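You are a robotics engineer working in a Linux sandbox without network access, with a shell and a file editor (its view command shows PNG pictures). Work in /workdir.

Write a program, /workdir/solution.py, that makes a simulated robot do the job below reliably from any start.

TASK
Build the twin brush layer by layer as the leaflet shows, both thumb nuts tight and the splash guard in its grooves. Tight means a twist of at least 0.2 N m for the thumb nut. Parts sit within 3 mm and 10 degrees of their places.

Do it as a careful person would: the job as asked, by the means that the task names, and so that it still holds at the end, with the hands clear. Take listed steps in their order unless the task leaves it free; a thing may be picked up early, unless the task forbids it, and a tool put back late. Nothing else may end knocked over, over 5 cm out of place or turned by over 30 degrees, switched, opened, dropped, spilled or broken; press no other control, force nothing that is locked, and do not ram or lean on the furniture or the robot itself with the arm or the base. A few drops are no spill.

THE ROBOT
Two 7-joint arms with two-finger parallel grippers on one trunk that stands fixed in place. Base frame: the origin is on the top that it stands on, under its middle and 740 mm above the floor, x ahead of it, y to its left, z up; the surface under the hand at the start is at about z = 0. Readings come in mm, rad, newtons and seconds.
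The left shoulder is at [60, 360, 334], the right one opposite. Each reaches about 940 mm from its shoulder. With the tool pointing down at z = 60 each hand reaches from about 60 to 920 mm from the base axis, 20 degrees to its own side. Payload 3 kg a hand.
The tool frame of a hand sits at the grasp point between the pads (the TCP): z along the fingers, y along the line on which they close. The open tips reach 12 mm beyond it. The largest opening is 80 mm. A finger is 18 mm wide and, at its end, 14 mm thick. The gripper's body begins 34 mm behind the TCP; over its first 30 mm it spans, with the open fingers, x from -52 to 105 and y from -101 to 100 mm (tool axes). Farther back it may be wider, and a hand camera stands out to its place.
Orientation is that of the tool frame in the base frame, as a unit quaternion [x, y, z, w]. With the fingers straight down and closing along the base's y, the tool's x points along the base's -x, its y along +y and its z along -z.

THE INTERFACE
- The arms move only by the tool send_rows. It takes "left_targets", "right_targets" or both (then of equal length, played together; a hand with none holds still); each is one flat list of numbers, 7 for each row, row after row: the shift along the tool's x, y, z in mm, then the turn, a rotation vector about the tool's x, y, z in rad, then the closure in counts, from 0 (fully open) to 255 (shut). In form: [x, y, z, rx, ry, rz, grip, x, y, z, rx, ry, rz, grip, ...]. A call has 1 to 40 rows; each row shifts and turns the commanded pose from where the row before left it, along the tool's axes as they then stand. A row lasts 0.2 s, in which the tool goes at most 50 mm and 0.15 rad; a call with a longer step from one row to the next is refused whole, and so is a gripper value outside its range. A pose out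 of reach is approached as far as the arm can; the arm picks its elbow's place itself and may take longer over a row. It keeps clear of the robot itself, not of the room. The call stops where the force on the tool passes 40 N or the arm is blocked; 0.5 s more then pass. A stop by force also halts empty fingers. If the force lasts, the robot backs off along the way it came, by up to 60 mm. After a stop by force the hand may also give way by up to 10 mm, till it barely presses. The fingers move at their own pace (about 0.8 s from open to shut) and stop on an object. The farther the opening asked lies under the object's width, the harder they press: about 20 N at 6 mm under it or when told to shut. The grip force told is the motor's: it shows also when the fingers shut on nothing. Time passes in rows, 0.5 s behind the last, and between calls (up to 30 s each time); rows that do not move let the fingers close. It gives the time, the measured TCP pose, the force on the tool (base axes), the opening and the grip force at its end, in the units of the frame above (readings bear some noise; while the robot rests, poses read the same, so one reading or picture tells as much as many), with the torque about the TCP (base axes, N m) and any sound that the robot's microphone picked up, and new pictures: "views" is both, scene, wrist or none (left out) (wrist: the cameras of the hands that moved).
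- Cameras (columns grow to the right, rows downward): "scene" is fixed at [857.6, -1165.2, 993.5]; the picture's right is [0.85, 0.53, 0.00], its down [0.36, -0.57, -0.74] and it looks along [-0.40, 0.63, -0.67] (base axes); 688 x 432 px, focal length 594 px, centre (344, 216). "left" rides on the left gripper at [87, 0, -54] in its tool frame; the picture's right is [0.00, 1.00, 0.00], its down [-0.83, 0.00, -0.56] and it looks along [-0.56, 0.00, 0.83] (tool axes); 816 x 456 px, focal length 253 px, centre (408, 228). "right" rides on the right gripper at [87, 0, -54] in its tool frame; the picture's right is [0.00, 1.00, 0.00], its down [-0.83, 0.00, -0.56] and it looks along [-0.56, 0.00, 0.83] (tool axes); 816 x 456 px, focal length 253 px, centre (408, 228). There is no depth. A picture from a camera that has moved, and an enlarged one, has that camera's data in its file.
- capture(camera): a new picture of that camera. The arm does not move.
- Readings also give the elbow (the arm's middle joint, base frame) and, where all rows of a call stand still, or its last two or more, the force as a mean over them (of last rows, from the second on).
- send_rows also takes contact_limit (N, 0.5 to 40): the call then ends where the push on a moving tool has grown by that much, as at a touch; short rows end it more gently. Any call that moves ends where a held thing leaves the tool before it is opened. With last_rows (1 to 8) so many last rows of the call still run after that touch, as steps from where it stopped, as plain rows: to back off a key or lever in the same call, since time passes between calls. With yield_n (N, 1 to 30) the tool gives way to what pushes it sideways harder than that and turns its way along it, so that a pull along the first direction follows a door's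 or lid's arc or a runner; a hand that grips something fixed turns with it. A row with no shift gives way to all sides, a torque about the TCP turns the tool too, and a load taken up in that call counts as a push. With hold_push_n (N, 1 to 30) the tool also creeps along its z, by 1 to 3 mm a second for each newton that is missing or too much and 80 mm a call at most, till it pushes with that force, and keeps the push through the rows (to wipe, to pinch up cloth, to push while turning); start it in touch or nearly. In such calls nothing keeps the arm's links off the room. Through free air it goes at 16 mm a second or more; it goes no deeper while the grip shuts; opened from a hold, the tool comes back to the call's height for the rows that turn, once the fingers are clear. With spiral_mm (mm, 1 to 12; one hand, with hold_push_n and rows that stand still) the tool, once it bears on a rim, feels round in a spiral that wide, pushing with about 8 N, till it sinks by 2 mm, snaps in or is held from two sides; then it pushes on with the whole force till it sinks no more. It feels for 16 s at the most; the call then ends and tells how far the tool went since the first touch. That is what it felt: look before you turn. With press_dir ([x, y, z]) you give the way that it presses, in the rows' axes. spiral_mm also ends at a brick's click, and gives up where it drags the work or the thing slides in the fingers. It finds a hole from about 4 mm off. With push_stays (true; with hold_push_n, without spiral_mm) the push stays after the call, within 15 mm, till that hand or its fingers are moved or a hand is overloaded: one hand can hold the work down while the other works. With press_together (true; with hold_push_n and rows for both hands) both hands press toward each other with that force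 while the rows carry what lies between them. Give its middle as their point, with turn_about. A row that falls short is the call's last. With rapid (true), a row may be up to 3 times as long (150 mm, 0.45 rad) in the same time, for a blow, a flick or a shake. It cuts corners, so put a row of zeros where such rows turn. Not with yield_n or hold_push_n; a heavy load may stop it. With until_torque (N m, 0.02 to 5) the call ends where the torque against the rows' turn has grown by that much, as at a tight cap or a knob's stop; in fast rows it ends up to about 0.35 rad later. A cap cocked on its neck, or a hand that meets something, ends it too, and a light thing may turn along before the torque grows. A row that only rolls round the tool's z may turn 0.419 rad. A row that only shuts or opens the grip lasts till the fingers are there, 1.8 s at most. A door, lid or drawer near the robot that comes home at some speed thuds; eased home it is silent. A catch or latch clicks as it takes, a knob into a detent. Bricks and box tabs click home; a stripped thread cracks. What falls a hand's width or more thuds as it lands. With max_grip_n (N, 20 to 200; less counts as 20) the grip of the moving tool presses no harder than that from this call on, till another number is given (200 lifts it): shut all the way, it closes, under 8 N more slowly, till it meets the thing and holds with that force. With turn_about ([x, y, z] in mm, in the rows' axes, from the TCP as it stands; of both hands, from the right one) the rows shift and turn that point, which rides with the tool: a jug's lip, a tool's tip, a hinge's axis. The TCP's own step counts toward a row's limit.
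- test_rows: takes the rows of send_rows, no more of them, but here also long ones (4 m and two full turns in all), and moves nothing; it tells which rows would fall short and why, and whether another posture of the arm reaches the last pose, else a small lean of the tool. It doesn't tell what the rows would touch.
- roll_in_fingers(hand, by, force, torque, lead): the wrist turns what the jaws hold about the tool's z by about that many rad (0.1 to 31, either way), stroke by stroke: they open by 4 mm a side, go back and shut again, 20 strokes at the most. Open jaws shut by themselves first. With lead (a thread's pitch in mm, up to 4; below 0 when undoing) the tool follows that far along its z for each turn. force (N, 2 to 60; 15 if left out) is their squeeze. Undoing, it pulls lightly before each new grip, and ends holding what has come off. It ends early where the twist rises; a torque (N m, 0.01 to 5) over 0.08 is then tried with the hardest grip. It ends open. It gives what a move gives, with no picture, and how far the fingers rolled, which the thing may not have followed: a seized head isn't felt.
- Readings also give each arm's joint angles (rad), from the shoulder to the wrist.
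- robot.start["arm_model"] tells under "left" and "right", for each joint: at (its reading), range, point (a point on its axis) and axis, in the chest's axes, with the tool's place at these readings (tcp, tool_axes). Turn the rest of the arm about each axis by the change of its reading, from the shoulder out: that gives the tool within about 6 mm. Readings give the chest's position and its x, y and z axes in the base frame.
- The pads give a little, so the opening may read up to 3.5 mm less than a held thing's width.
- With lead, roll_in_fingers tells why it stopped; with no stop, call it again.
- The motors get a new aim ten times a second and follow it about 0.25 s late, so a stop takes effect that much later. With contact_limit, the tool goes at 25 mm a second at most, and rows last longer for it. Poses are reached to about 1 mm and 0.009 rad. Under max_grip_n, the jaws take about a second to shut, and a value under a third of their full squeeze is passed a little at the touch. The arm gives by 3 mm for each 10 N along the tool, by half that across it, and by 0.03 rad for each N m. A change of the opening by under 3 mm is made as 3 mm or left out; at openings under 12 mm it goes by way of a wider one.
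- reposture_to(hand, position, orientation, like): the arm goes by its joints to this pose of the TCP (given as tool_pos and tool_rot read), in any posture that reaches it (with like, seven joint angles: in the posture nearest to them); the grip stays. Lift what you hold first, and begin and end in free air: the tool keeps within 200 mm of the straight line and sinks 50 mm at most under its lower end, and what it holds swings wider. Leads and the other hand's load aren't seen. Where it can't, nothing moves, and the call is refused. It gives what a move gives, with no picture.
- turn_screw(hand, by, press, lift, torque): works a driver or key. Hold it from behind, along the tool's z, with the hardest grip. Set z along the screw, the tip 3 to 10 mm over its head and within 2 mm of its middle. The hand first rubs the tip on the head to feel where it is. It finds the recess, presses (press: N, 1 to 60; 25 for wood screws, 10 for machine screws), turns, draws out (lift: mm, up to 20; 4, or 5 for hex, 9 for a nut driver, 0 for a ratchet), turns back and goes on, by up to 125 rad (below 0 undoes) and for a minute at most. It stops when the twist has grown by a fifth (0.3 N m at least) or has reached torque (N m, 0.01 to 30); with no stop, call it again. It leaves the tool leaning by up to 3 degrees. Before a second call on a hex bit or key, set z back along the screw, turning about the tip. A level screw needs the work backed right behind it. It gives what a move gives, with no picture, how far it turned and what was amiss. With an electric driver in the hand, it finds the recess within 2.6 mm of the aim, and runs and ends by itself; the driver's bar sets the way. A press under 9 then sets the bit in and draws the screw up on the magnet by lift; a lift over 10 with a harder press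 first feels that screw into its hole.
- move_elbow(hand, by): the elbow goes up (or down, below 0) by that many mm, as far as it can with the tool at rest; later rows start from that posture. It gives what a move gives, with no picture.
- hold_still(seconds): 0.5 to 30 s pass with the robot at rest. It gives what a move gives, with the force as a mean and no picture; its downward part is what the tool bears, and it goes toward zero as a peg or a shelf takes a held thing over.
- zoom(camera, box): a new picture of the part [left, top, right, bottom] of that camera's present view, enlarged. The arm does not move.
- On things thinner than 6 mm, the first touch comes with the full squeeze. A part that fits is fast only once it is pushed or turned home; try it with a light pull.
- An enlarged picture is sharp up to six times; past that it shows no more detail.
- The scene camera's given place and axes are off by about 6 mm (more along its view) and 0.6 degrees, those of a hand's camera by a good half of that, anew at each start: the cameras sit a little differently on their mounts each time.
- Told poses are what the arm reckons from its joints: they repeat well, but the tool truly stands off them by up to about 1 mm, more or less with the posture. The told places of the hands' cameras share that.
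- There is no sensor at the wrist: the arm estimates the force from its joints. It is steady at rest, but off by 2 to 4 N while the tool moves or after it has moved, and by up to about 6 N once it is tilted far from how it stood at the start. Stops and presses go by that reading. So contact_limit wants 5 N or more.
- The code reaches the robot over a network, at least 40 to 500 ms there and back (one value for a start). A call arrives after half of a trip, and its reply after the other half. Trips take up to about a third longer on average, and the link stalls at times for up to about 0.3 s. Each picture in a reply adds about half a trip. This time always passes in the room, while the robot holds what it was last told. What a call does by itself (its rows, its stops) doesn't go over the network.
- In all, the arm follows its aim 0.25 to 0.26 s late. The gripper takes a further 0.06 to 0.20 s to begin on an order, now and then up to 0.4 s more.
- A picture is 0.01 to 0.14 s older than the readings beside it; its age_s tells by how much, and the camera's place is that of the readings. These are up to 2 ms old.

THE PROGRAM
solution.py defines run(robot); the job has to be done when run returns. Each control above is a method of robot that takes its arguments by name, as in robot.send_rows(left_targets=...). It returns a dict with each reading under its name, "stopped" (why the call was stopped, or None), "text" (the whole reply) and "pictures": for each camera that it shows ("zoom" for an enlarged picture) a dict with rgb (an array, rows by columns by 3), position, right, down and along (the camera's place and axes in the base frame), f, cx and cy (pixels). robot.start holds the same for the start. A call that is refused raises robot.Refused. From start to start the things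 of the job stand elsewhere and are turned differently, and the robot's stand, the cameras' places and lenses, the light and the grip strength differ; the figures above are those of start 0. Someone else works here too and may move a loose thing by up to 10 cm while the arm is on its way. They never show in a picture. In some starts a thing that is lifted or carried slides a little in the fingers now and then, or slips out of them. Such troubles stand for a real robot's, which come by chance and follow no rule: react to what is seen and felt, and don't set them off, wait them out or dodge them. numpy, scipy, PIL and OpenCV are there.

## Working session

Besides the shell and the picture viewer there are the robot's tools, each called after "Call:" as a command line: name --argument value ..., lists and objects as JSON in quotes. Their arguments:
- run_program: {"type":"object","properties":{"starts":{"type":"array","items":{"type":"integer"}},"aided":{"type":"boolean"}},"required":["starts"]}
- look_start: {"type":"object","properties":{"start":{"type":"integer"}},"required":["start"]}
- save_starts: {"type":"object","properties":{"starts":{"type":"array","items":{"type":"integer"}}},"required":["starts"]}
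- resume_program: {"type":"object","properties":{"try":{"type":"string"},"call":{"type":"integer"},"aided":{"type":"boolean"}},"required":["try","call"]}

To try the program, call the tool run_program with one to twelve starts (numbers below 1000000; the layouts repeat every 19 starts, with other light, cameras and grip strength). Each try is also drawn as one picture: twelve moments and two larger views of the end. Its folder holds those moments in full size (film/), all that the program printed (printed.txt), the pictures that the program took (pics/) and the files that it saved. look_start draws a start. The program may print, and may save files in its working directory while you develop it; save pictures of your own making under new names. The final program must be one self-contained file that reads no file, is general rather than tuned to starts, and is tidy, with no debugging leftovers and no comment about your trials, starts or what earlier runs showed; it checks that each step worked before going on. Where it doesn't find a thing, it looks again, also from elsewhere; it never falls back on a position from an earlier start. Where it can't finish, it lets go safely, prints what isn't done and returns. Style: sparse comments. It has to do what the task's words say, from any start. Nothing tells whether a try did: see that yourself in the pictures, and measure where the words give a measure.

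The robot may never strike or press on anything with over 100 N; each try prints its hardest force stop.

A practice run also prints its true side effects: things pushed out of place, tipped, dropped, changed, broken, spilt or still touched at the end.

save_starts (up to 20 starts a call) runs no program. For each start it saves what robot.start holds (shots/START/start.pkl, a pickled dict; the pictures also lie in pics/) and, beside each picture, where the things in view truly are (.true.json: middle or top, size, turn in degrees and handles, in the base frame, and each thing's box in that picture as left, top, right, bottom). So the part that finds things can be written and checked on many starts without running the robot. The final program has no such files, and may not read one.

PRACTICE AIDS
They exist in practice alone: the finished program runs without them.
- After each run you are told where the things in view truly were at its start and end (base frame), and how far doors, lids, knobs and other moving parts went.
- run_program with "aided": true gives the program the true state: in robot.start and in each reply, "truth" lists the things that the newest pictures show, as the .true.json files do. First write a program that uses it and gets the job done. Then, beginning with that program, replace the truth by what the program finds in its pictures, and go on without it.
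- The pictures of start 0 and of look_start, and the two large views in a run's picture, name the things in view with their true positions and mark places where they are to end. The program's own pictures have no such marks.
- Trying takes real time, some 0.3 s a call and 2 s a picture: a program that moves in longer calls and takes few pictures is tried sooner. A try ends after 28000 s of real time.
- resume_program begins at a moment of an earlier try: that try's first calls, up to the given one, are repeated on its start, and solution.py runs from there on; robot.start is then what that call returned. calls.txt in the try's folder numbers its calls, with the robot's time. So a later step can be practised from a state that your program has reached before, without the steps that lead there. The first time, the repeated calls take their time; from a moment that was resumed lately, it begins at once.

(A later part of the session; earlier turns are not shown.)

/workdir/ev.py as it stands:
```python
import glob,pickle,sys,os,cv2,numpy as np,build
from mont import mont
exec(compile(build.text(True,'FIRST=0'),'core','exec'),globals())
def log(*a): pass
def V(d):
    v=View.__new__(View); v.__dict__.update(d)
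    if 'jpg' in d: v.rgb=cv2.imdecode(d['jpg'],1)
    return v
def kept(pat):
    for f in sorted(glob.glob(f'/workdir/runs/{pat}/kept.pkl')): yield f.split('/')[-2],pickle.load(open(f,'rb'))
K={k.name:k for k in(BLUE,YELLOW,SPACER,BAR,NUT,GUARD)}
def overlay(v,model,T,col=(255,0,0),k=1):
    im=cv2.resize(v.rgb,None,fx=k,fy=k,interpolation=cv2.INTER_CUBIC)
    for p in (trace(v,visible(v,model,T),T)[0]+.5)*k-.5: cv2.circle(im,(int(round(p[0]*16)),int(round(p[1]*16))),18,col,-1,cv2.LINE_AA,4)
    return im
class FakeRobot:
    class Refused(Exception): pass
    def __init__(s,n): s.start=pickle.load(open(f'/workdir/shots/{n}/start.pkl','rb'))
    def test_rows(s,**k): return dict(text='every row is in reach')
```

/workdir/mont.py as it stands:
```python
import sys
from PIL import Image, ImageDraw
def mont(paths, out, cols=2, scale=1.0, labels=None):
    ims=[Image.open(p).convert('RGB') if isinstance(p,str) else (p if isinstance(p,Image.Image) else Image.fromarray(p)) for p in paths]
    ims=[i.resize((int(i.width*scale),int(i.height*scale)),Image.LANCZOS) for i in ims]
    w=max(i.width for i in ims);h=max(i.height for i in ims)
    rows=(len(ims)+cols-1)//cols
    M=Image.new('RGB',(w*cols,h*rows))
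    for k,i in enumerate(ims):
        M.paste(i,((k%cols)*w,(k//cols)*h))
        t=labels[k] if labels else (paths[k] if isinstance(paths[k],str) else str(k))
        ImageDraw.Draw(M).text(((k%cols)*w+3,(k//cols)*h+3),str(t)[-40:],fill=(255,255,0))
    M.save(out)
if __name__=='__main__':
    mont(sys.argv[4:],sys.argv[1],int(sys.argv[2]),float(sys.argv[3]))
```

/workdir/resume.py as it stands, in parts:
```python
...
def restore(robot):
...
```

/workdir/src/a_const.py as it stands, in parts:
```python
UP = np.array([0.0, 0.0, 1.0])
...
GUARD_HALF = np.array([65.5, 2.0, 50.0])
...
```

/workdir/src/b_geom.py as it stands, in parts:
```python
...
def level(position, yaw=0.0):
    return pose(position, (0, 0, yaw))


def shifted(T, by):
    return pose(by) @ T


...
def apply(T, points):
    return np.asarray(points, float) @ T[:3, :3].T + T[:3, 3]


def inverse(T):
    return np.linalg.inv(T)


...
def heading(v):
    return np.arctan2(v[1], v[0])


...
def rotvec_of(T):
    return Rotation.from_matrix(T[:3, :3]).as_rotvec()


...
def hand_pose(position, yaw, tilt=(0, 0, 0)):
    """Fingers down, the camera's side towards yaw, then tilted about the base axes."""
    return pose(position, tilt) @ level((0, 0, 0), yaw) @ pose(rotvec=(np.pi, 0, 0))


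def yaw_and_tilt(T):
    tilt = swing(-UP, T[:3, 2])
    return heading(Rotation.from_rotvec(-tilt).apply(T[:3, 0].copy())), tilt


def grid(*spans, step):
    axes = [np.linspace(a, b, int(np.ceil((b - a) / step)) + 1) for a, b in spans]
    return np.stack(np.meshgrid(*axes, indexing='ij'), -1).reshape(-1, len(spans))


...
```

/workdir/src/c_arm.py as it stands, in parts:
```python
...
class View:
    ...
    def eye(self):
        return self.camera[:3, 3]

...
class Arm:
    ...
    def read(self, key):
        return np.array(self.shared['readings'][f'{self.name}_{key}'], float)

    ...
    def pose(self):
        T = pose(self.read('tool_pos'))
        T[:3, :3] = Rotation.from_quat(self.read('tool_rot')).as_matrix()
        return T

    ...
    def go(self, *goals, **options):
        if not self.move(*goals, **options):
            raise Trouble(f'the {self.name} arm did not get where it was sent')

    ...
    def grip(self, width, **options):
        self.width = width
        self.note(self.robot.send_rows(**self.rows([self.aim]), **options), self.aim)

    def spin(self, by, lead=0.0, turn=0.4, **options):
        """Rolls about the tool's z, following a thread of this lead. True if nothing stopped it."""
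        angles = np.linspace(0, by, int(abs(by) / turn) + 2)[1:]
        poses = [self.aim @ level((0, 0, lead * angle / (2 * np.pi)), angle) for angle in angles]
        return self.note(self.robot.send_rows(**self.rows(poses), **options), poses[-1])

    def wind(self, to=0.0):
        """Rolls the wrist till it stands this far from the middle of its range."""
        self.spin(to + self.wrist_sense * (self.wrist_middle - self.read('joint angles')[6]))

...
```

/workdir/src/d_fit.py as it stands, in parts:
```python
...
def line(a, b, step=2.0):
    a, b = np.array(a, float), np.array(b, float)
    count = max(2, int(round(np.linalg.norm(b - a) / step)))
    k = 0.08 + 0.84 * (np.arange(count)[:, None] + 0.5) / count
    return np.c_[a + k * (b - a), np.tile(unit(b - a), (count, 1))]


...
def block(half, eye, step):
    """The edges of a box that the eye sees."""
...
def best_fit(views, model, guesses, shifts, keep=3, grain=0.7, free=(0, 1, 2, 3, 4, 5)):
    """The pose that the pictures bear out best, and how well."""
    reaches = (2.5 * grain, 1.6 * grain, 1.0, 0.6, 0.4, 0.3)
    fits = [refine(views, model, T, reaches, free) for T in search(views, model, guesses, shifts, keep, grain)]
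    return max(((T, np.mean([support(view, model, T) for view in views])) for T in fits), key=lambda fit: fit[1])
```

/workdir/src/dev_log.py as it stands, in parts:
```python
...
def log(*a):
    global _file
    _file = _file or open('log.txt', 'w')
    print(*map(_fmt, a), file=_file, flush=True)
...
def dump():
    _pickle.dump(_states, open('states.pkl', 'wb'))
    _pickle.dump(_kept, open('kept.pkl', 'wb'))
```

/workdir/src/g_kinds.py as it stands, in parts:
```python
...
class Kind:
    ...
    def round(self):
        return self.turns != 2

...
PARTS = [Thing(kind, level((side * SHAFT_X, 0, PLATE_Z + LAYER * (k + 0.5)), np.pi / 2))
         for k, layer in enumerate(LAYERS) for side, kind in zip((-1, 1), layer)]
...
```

```bash
cd /workdir; cat runs/020_start5/log.txt | cut -c1-220; cat runs/020_start5/printed.txt | tail
```

```text
on base thumb nut 0.83 [-0.4 -0.2 7.2]
regrip [-0.2 -0.2 0.6] [-0.0 -0.2 0.4 2.8 0.2 0.5 -2.9] 25.00 [44.9] [0.0 0.3 0.6]
stroke True [-0.7 -0.4 1.2 2.8 0.7 0.6 1.1] [0.5 -0.5 -0.4] [0.0 8.0 6.0] None 574.60
on base thumb nut 0.76 [-0.1 -0.6 6.4]
regrip [0.0 0.3 0.9] [-0.1 -0.2 0.5 2.8 0.2 0.5 -2.6] 24.80 [45.4] [-1.7 -0.1 -0.1]
stroke True [-0.8 -0.4 1.3 2.8 0.7 0.6 1.4] [-1.8 2.2 0.7] [8.0 11.0 3.0] None 584.70
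on base thumb nut 0.74 [-0.5 0.2 5.4]
regrip [0.8 -0.2 0.2] [-0.1 -0.2 0.5 2.8 0.2 0.5 -2.6] 25.00 [45.3] [-0.5 -0.3 -0.1]
stroke True [-0.8 -0.4 1.3 2.8 0.7 0.6 1.4] [0.2 2.7 0.7] [-3.0 24.0 -17.0] None 594.70
on base thumb nut 0.81 [-0.1 -0.0 4.5]
regrip [0.2 0.0 -0.4] [-0.1 -0.2 0.5 2.8 0.2 0.5 -2.6] 24.70 [44.6] [0.8 -1.7 0.5]
stroke False [-0.1 -0.2 0.5 2.8 0.2 0.5 -2.4] [0.2 -0.5 0.5] [-2.0 9.0 -6.0] stopped in row 3 (right hand): the torque grew by the amount asked; the commanded pose is now the measured one 601.10
on base thumb nut 0.82 [-0.1 0.1 4.5]
regrip [0.3 -0.1 -0.4] [-0.0 -0.2 0.4 2.8 0.2 0.5 -3.0] 25.00 [45.8] [-0.2 -0.1 0.0]
stroke True [-0.7 -0.3 1.1 2.8 0.6 0.6 1.1] [-0.8 4.0 0.9] [22.0 -5.0 -15.0] None 607.80
on base thumb nut 0.77 [-0.1 -0.3 3.6]
regrip [0.2 0.4 0.2] [-0.1 -0.2 0.5 2.8 0.2 0.5 -2.7] 24.70 [45.3] [0.2 0.0 -0.3]
stroke True [-0.7 -0.4 1.2 2.8 0.6 0.6 1.4] [-1.7 1.6 2.1] [12.0 6.0 -11.0] None 617.90
on base thumb nut 0.77 [-0.1 0.4 2.7]
regrip [0.3 0.1 0.4] [-0.1 -0.2 0.5 2.8 0.2 0.5 -2.7] 25.20 [44.8] [0.0 -2.2 -0.3]
stroke True [-0.7 -0.3 1.2 2.8 0.6 0.6 1.4] [-3.4 -2.1 6.7] [-3.0 -6.0 -1.0] None 630.80
on base thumb nut 0.83 [0.1 0.5 1.8]
regrip [0.0 -0.4 0.3] [-0.1 -0.2 0.4 2.8 0.2 0.5 -2.7] 24.80 [44.6] [2.0 1.1 -0.2]
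stroke True [-0.7 -0.3 1.2 2.8 0.6 0.6 1.4] [-1.9 0.6 4.0] [-19.0 -7.0 2.0] None 642.30
on base thumb nut 0.82 [0.1 0.3 1.0]
regrip [-0.1 0.2 0.1] [-0.1 -0.2 0.4 2.8 0.1 0.5 -2.7] 24.80 [45.3] [0.2 0.4 -0.3]
stroke False [-0.3 -0.2 0.7 2.8 0.3 0.5 -0.7] [-1.9 0.9 1.4] [-14.0 -12.0 -8.0] stopped in row 7 (right hand): the torque grew by the amount asked; the commanded pose is now the measured one 652.90
on base thumb nut 0.81 [0.1 0.4 0.6]
regrip [0.7 0.2 0.8] [0.0 -0.2 0.3 2.8 0.1 0.5 -2.9] 24.80 [44.7] [0.6 -3.3 2.6]
stroke False [-0.2 -0.2 0.6 2.8 0.2 0.5 -1.4] [-0.7 -0.9 -0.2] [-23.0 11.0 -17.0] stopped in row 6 (right hand): the torque grew by the amount asked; the commanded pose is now the measured one 660.90
on base thumb nut 0.79 [0.2 0.7 0.0]
regrip [0.4 -0.2 -0.0] [0.1 -0.2 0.3 2.8 0.1 0.5 -2.9] 24.80 [45.5] [-0.3 -0.8 0.5]
stroke False [0.1 -0.2 0.3 2.8 0.1 0.5 -2.9] [0.7 -2.3 0.0] [9.0 9.0 -33.0] stopped in row 2 (right hand): the torque grew by the amount asked; the commanded pose is now the measured one 667.60
on base thumb nut 0.81 [0.3 0.3 0.5]
regrip [0.9 0.0 -0.1] [0.1 -0.2 0.3 2.8 0.1 0.5 -3.0] 24.70 [44.8] [-0.9 0.0 0.3]
stroke False [0.1 -0.2 0.3 2.8 0.1 0.5 -2.9] [0.0 0.5 -0.8] [-32.0 -11.0 -21.0] stopped in row 2 (right hand): the torque grew by the amount asked; the commanded pose is now the measured one 673.50
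base 0.51 [1.1 5.1] -45.35
guard fits [0.33, 0.34, 0.56]
survey [('thu', 238, 5, 18), ('spl', 283, 34, 59)]
STATE 0 nut 2 call 96 t 693.80
examine thumb nut 0.81 [240.3 3.5 18.2] 0.27
grasp [240.3 3.5 28.2] roll -63.64 tilt 15.98 rel -16.00 fold 296.48 room 3.01
gripped 24.70 [45.1]
in hand thumb nut 0.81 [2.4 0.0 9.6] change [-0.2 0.0 -0.4] [-0.1 0.2 0.0]
put down [502.0 -499.2 9.0] [0.3 1.3 0.9] [-0.2 -0.6 1.6]
examine thumb nut 0.76 [502.8 -498.2 18.2] 0.69
grasp [502.8 -498.2 26.2] roll -61.41 tilt 0.69 rel 0.00 fold 387.78 room 5.00
gripped 24.80 [44.5]
in hand thumb nut 0.76 [0.2 -0.0 7.3] change [0.1 -0.0 -0.7] [0.6 0.2 -0.0]
   stage 164.90 [0.1 0.4 164.7] [-0.1 0.3 0.0] [1.0 -0.1 -0.4] True
   stage 161.90 [-0.2 0.3 161.6] [0.2 -0.4 0.0] [0.0 -0.4 0.4] True
   stage 158.90 [0.1 -0.4 159.2] [-0.1 0.2 0.0] [-0.6 0.1 1.1] True
   stage 156.90 [-0.1 -0.2 156.9] [0.0 0.2 0.0] [-0.6 0.0 -0.2] True
   stage 148.90 [0.2 -0.3 155.3] [-0.1 0.2 0.0] [-0.8 -0.6 1.7] False
base 0.68 [-2.9 -2.8] -45.04
in hand thumb nut 0.77 [0.1 -0.0 7.3] change [-0.1 0.0 0.1] [-0.0 0.1 0.0]
   stage 164.90 [0.3 0.5 164.9] [-0.1 0.3 0.0] [-0.1 -1.4 -0.6] True
   stage 161.90 [0.3 0.6 162.0] [-0.1 0.3 0.2] [0.6 -0.5 -0.6] True
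   stage 158.90 [-0.8 0.2 158.7] [0.2 -0.3 0.2] [0.4 1.4 -0.1] True
   stage 156.90 [-0.0 -0.3 156.5] [0.1 0.1 -0.2] [0.5 -0.9 -0.4] True
   stage 148.90 [0.2 -1.0 154.8] [0.1 0.1 -0.2] [0.4 0.1 -0.5] False
on base thumb nut 0.82 [0.1 -2.0 7.5]
regrip [0.2 0.3 -0.1] [-1.5 1.2 1.6 2.6 -1.3 1.3 -2.8] 25.00 [44.9] [2.1 -1.6 1.4]
stroke True [-1.6 0.5 1.7 2.7 -0.8 0.7 1.3] [2.4 -1.3 -0.4] [11.0 24.0 -22.0] None 756.20
on base thumb nut 0.83 [-0.0 -2.0 6.4]
regrip [0.1 -0.1 0.4] [-1.5 1.2 1.6 2.6 -1.3 1.2 -2.7] 24.80 [45.0] [0.4 -2.3 0.7]
stroke True [-1.6 0.5 1.7 2.7 -0.8 0.7 1.4] [-4.3 -2.3 5.6] [10.0 16.0 -1.0] None 766.30
on base thumb nut 0.80 [0.3 -2.0 5.7]
regrip [0.2 0.3 -0.8] [-1.5 1.2 1.6 2.6 -1.3 1.3 -2.7] 25.00 [44.9] [0.5 -1.5 0.9]
stroke True [-1.6 0.5 1.7 2.7 -0.8 0.7 1.4] [-4.6 -2.7 1.0] [7.0 8.0 -20.0] None 777.20
on base thumb nut 0.80 [0.5 -1.9 4.7]
regrip [-0.2 -0.3 0.9] [-1.5 1.2 1.6 2.6 -1.3 1.3 -2.7] 24.80 [44.4] [-1.9 1.5 0.4]
stroke False [-1.5 1.1 1.6 2.6 -1.3 1.2 -1.7] [0.2 -0.5 0.3] [4.0 0.0 -11.0] stopped in row 4 (right hand): the torque grew by the amount asked; the commanded pose is now the measured one 785.40
on base thumb nut 0.80 [0.1 -2.0 4.5]
regrip [0.7 0.9 -0.4] [-1.5 1.2 1.6 2.6 -1.3 1.3 -3.0] 24.80 [45.4] [0.2 -1.4 0.1]
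stroke True [-1.6 0.6 1.7 2.7 -0.9 0.7 1.2] [-3.8 0.6 2.0] [9.0 14.0 -14.0] None 795.80
on base thumb nut 0.83 [0.4 -1.7 3.7]
regrip [0.7 0.6 0.9] [-1.5 1.2 1.6 2.6 -1.3 1.3 -2.7] 24.80 [45.3] [1.9 -1.7 0.3]
stroke True [-1.6 0.5 1.7 2.7 -0.9 0.7 1.4] [-5.9 -2.6 4.2] [13.0 8.0 -2.0] None 807.30
on base thumb nut 0.79 [0.5 -1.5 3.1]
regrip [0.1 -0.2 -0.4] [-1.5 1.2 1.6 2.6 -1.3 1.3 -2.7] 24.80 [45.2] [1.1 -0.4 -0.2]
stroke True [-1.6 0.5 1.7 2.7 -0.9 0.7 1.4] [-3.7 -2.0 0.4] [4.0 21.0 -11.0] None 817.90
on base thumb nut 0.85 [0.5 -1.6 1.6]
regrip [-0.1 0.1 -0.2] [-1.5 1.2 1.6 2.6 -1.3 1.3 -2.7] 25.40 [45.2] [0.3 0.0 -0.9]
stroke True [-1.5 0.6 1.6 2.7 -0.9 0.7 1.4] [-1.5 -0.9 0.2] [9.0 12.0 -4.0] None 829.50
on base thumb nut 0.83 [0.6 -1.8 1.0]
regrip [-0.1 0.1 -0.1] [-1.5 1.2 1.6 2.6 -1.3 1.3 -2.7] 24.70 [44.8] [0.9 0.3 0.9]
stroke False [-1.5 0.9 1.6 2.6 -1.2 1.0 -0.1] [0.2 -0.1 -0.9] [21.0 5.0 -43.0] stopped in row 9 (right hand): the torque grew by the amount asked; the commanded pose is now the measured one 839.30
on base thumb nut 0.79 [0.0 -2.2 0.6]
regrip [-0.0 -0.1 0.3] [-1.5 1.2 1.6 2.6 -1.4 1.3 -2.9] 25.00 [45.0] [-0.2 -1.5 0.3]
stroke False [-1.5 1.2 1.6 2.6 -1.3 1.3 -2.9] [-0.8 -1.0 0.0] [7.0 10.0 -22.0] stopped in row 2 (right hand): the torque grew by the amount asked; the commanded pose is now the measured one 846.00
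on base thumb nut 0.78 [-0.1 -2.2 0.4]
regrip [0.6 0.6 0.5] [-1.5 1.2 1.6 2.6 -1.3 1.3 -3.0] 24.80 [44.9] [1.2 0.1 0.2]
stroke False [-1.5 1.2 1.6 2.6 -1.3 1.3 -3.0] [0.2 -0.4 0.4] [-23.0 -12.0 -3.0] stopped in row 2 (right hand): the torque grew by the amount asked; the commanded pose is now the measured one 851.20
on base thumb nut 0.77 [0.2 -2.1 0.4]
regrip [0.2 0.1 -0.5] [-1.5 1.2 1.6 2.6 -1.3 1.3 -3.0] 25.00 [44.9] [-2.1 -0.4 -0.2]
stroke False [-1.5 1.2 1.6 2.6 -1.3 1.3 -3.0] [0.2 0.8 0.5] [-6.0 3.0 1.0] stopped in row 2 (right hand): the torque grew by the amount asked; the commanded pose is now the measured one 857.10
on base thumb nut 0.21 [-1.4 -0.1 0.4]
on base thumb nut 0.45 [0.6 1.4 7.2]
on base thumb nut 0.07 [1.9 -1.7 2.6]
  File "<frozen runpy>", line 203, in _run_module_as_main
  File "<frozen runpy>", line 88, in _run_code
  File "solution.py", line 1436, in run
    J.fit(PARTS[16]); state(J, 'guard')
    ~~~~~^^^^^^^^^^^
  File "solution.py", line 1358, in fit
    raise Trouble(f'the {part.kind.name} is not on its seat')
<run_path>.Trouble: the thumb nut is not on its seat
```

```bash
cd /workdir; cat > x/nut5.py <<'EOF'
def run(robot):
    J = restore(robot); robot = J.robot; arm = J.arm; arm.width = 40
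    place = apply(J.bench.base, PARTS[15].place) + (-0.6, 0.3, 8)
    def yaw():
        for k in range(3):
            t = [t for t in robot.capture(camera='right')['truth'] if 'nut' in t['name'] and t['centre'][2] > 100]
            if t: return t[0]['yaw']
            arm.go(shifted(arm.aim, 8 * UP))
        return np.nan
    def home(dx=0, dz=0):
        arm.grip(40, max_grip_n=200); arm.wind(-1.6)
        T = hand_pose(place + dz * UP, yaw_and_tilt(arm.aim)[0]) @ pose((dx, 0, 0))
        for _ in range(2): arm.aim = arm.pose; arm.go(T)
    try:
        home(); log('yaw', yaw())
        def loosen():
            home(); arm.wind(0); arm.grip(0); arm.spin(-1.4, turn=0.15); home()
        for k in range(3):
            loosen(); y0 = yaw(); home(); arm.grip(0); tq = []
            for j in range(18):
                arm.spin(0.1); tq.append(arm.read('torque')[2])
            arm.grip(40); log('curve from', y0, np.array(tq) * 100, 'free', arm.read('torque')[2] * 100, 'end', yaw())
        for limit, dx, dz, turn in ((20, 0, 0, 0.1), (20, 0, 0, 0.4), (20, 0, 4, 0.1), (20, 0, -3, 0.1), (20, 1.5, 0, 0.1), (20, 0, 7, 0.1), (26, 0, 0, 0.1), (32, 0, 0, 0.1), (200, 0, 0, 0.4)):
            loosen(); y0 = yaw(); home(dx, dz); arm.grip(0, max_grip_n=limit); arm.grip(0); f = arm.read('finger_force')
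            arm.spin(3.2, turn=turn); arm.grip(40)
            log('variant', limit, dx, dz, turn, f, 'from', y0, 'to', yaw())
    finally:
        dump()
EOF
python3 resume.py 016_start5 0 x/nut5.py
```

```text
resume at call 435 nut on thread
```

Call:
resume_program --try "017_start5" --call 452 --aided true

```text
start 5: the program ran to its end; ended at 1121 s after 305 calls; force stops 0; side effects: none; picture: runs/021_start5/film.png
truly, at the start (base frame, mm): blue brush ring middle [450.0, -405.0, 16.0], turned -42.0 degrees; spacer middle [596.0, -405.0, 16.0], turned -45.0 degrees; yellow brush ring middle [438.0, -546.0, 7.0], turned -110.0 degrees; spacer middle [462.0, -134.0, 16.0], turned -19.0 degrees; blue brush ring middle [390.0, -74.0, 16.0], turned 148.0 degrees; spacer middle [513.0, -164.0, 16.0], turned -42.0 degrees; yellow brush ring middle [520.0, -356.0, 16.0], turned 18.0 degrees; spacer middle [322.0, 53.0, 16.0], turned 9.0 degrees; blue brush ring middle [248.0, -257.0, 16.0], turned 66.0 degrees; spacer middle [609.0, -289.0, 16.0], turned 123.0 degrees; yellow brush ring middle [477.0, -640.0, 7.0], turned 150.0 degrees; spacer middle [126.0, -40.0, 16.0], turned -113.0 degrees; blue brush ring middle [260.0, -109.0, 16.0], turned -22.0 degrees; spacer middle [694.0, -568.0, 16.0], turned -41.0 degrees; bridge bar middle [357.0, -322.0, 21.0], turned -45.0 degrees; splash guard middle [283.0, 35.0, 59.0], turned -45.0 degrees
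truly, at the end (base frame, mm): blue brush ring middle [409.0, -232.0, 60.0], turned -46.0 degrees; yellow brush ring middle [445.0, -270.0, 74.0], turned -45.0 degrees; blue brush ring middle [409.0, -232.0, 32.0], turned 135.0 degrees; spacer middle [409.0, -232.0, 102.0], turned 13.0 degrees; yellow brush ring middle [445.0, -269.0, 102.0], turned 14.0 degrees; spacer middle [445.0, -269.0, 116.0], turned -105.0 degrees; blue brush ring middle [409.0, -232.0, 116.0], turned 13.0 degrees; yellow brush ring middle [445.0, -270.0, 46.0], turned -165.0 degrees; spacer middle [409.0, -232.0, 74.0], turned -166.0 degrees; blue brush ring middle [408.0, -232.0, 88.0], turned -46.0 degrees; spacer middle [409.0, -233.0, 46.0], turned 14.0 degrees; bridge bar middle [426.0, -250.0, 127.0], turned -48.0 degrees; splash guard middle [283.0, 35.0, 59.0], turned -45.0 degrees; thumb nut middle [240.0, 4.0, 18.0], turned -50.0 degrees; thumb nut middle [409.0, -232.0, 141.0], turned 162.0 degrees; twin brush base middle [433.0, -245.0, 77.0], turned -45.0 degrees
```

```bash
cd /workdir; cat runs/021_start5/log.txt | cut -c1-220; cat runs/021_start5/printed.txt | tail
```

```text
yaw -177.00
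curve from -97.00 [-27.0 -19.0 -19.0 -28.0 -9.0 0.0 -7.0 -2.0 -15.0 -16.0 -23.0 -18.0 -7.0 -10.0 -17.0 -1.0 -12.0 -20.0] free -17.00 end 160.00
curve from -120.00 [-8.0 -3.0 -7.0 -10.0 3.0 7.0 0.0 3.0 7.0 10.0 17.0 31.0 35.0 26.0 21.0 13.0 -5.0 24.0] free -5.00 end 167.00
curve from -128.00 [-4.0 -1.0 -9.0 -13.0 3.0 0.0 4.0 4.0 26.0 41.0 42.0 18.0 36.0 32.0 43.0 19.0 -3.0 13.0] free -12.00 end 167.00
variant 20 0 0 0.10 [16.5] from -127.00 to -176.00
variant 20 0 0 0.40 [17.4] from -96.00 to 179.00
variant 20 0 4 0.10 [17.1] from -101.00 to -175.00
variant 20 0 -3 0.10 [18.0] from -95.00 to -176.00
variant 20 1.50 0 0.10 [17.1] from -96.00 to -176.00
variant 20 0 7 0.10 [17.3] from -96.00 to -173.00
variant 26 0 0 0.10 [26.0] from -93.00 to 177.00
variant 32 0 0 0.10 [28.5] from -102.00 to 176.00
variant 200 0 0 0.40 [45.1] from -103.00 to 162.00
```

```bash
cd /workdir; cat > s.py <<'EOF'
from ev import *
k=dict(kept('016_start17'))['016_start17']
g=[e for e in k if e.get('kind')=='splash guard']
print([(e['tag'],round(e['quality'],2)) for e in g])
ims=[]
for e in g[:3]:
    v=V(e['views'][0]); ims+= [v.rgb,overlay(v,guard_model,e['T'])]
mont(ims,'v/a.png',2,1.0)
EOF
python3 s.py
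```

```text
[('examine', np.float64(0.8)), ('in_hand', 0.71), ('in_hand', 0.83), ('in_hand', 0.84), ('in_hand', 0.83), ('in_hand', 0.73), ('in_hand', 0.79), ('examine', np.float64(0.76)), ('in_hand', 0.84), ('in_hand', 0.84), ('in_hand', 0.84), ('in_hand', 0.85), ('in_hand', 0.86), ('in_hand', 0.76), ('in_hand', 0.65), ('examine', np.float64(0.67))]
```

View /workdir/v/a.png

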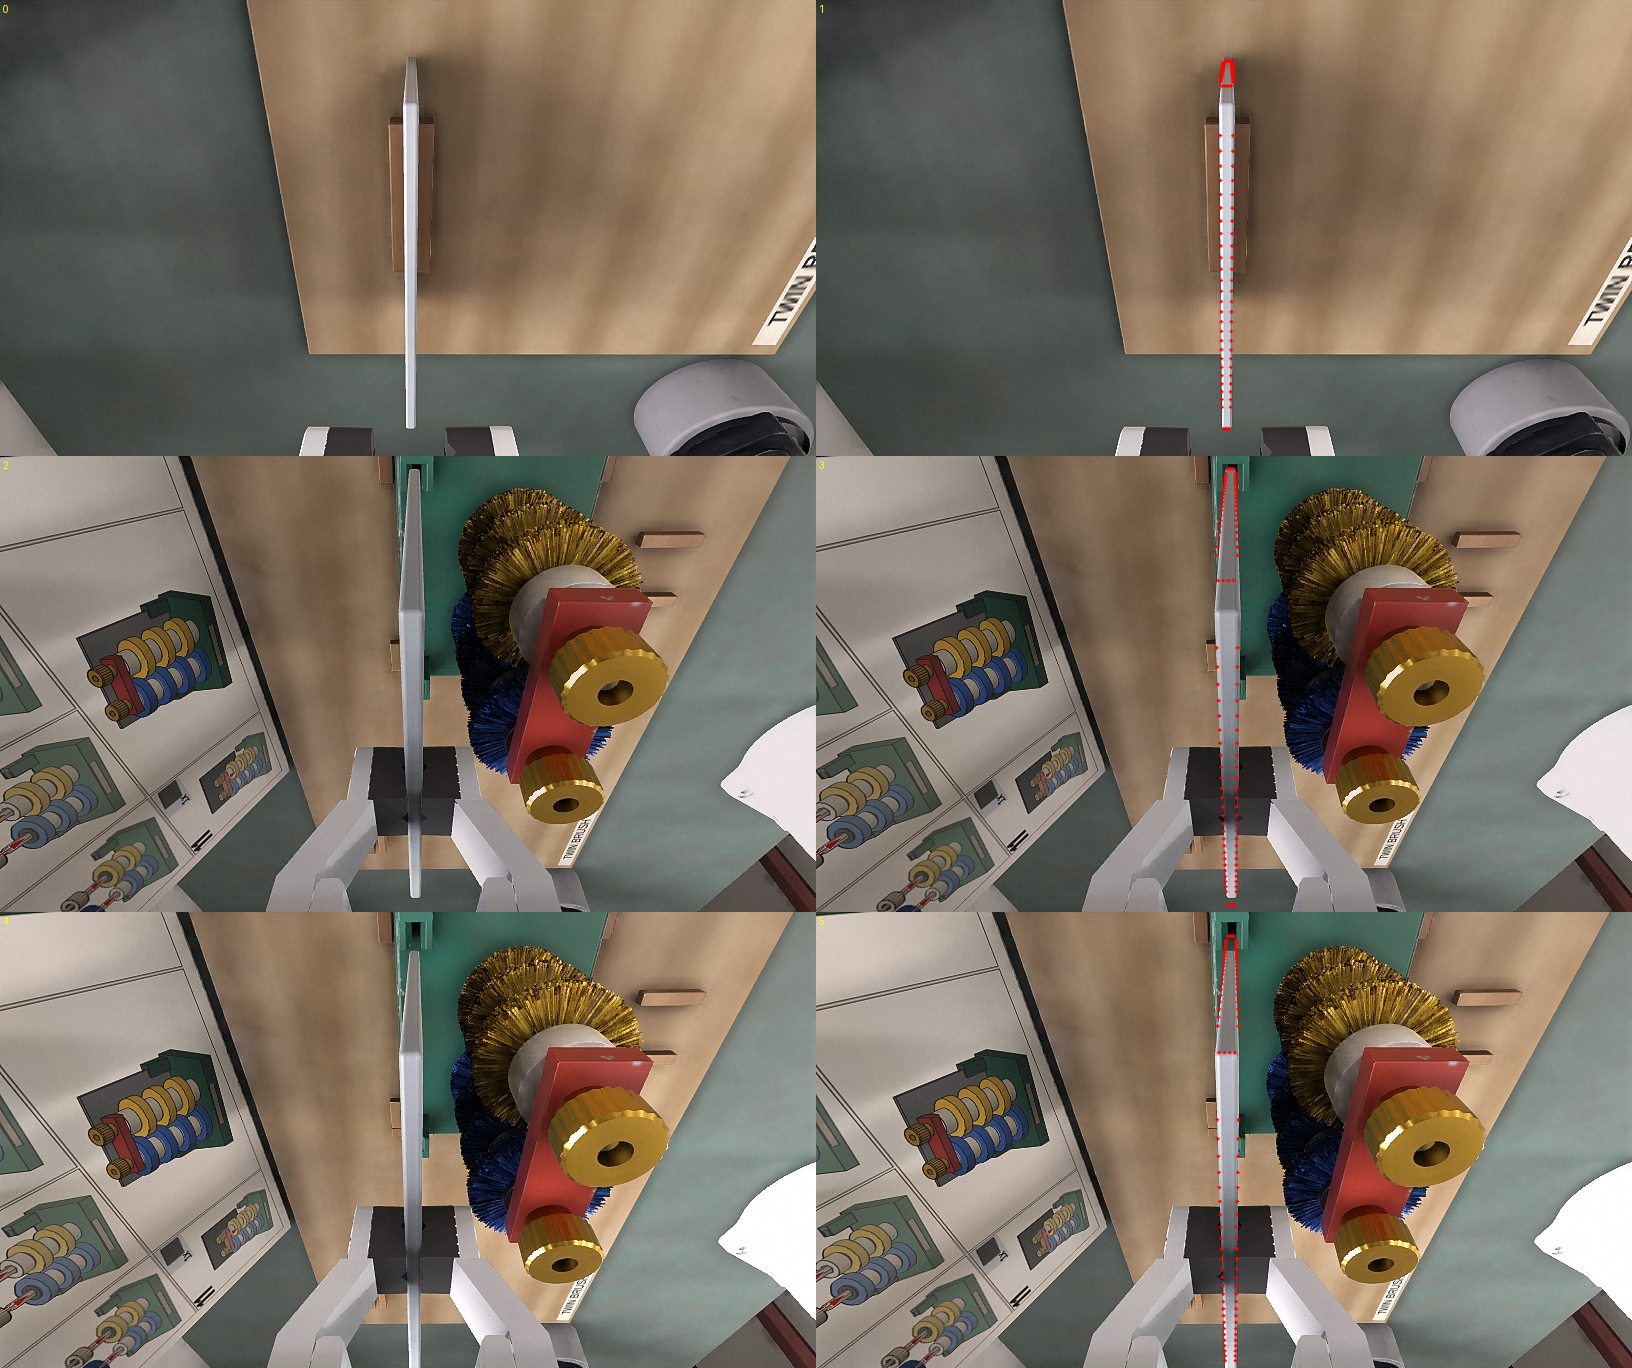

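```bash
cd /workdir; cat > s.py <<'EOF'
from ev import *
import time
def guard_model(eye):
    edges = block(GUARD_HALF - 0.2, eye, 5.0)
    edges = edges[(edges[:, 2] > -45) | (np.abs(edges[:, 0]) > 45)]
    if abs(eye[1]) > 20:
        return edges
    x, y, z = (GUARD_HALF - 0.2) * (np.sign(eye[0]), 1, 1)
    ends = [((x, -z), (x, 20 - z)), ((x, z), (x, z - 8)), ((x, z), (0.9 * x, z)), ((-x, z), (-0.7 * x, z))]
    sides = [line((a[0], side, a[1]), (b[0], side, b[1]), np.hypot(*np.subtract(a, b)) / 5) for a, b in ends for side in (-y, y)]
    return np.vstack([edges[::3], *sides, *[edges[np.abs(edges[:, 4]) > 0.9]] * 5])
k=dict(kept('016_start17'))['016_start17']
g=[e for e in k if e.get('kind')=='splash guard']
ims=[]
for e in g:
    v=V(e['views'][0]); t0=time.time()
    if e['tag']=='examine':
        m=e['guess'][:3,3]*(1,1,0)+(0,0,59)
        T,q=best_fit([v],guard_model,[level(m,heading(e['guess'][:3,0])+a) for a in np.radians(np.arange(-6,7,1))],grid((-16,16),(-16,16),(0,0),step=0.8),4,0.7,(0,1,5))
        print('ex',round(q,2),T[:3,3].round(1),np.degrees(heading(T[:3,0])))
    else:
        tool=e['tool']; H0=pose((0,0,48),(np.pi,0,0))
        guesses=[tool@pose(rotvec=(0,p,0))@H0 for p in np.radians(np.arange(-20,20.1,0.5))]
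        shifts=grid((-6,6),(0,0),(-6,8),step=0.6)@tool[:3,:3].T
        T,q=best_fit([v],guard_model,guesses,shifts,6)
        S=inverse(tool)@T; print('ih',round(q,2),apply(S,(0,0,48)).round(1),np.degrees(rotvec_of(S@inverse(H0))).round(1),round(time.time()-t0,1))
    im=overlay(v,guard_model,T,k=2); ims.append(im[:,816-50:816+50])
mont(ims,'v/a.png',16,1.0)
EOF
python3 s.py
```

```text
ex 0.81 [283.   35.2  59. ] 135.035360533337
ih 0.88 [-4. -0. -1.] [-0.1  3.4 -0.1] 0.3
ih 0.89 [-1.1  0.2 -7.9] [-0.1 -2.4 -0.1] 0.3
ih 0.89 [-0.9  0.1 -4.7] [-0.5  0.2  0. ] 0.3
ih 0.92 [-0.7  0.2 -8.7] [-0.3 -3.7 -0.1] 0.3
ih 0.92 [-0.8  0.2 -8.4] [-0.3 -4.8 -0. ] 0.3
ih 0.86 [-0.5  0.1 -5.6] [-0.5 -2.4 -0.1] 0.3
ex 0.8 [282.2  36.6  59. ] 135.0022006731696
ih 0.87 [ 1.6  0.1 -2.8] [0.2 1.4 0. ] 0.3
ih 0.9 [ 3.   0.2 -4.6] [-0.1  2.6 -0. ] 0.3
ih 0.85 [ 3.6  0.1 -5.3] [-0.2  3.   0. ] 0.3
ih 0.87 [ 3.1  0.1 -4.8] [-0.2  2.3  0. ] 0.3
ih 0.88 [ 3.5  0.1 -5.3] [-0.4  2.5  0.1] 0.3
ih 0.92 [ 2.7  0.2 -7.3] [-0.3 -3.1 -0. ] 0.3
ih 0.91 [ 3.   0.2 -7.9] [-0.3 -4.4 -0. ] 0.3
ex 0.71 [276.3  35.4  59. ] 135.06198149457697
```

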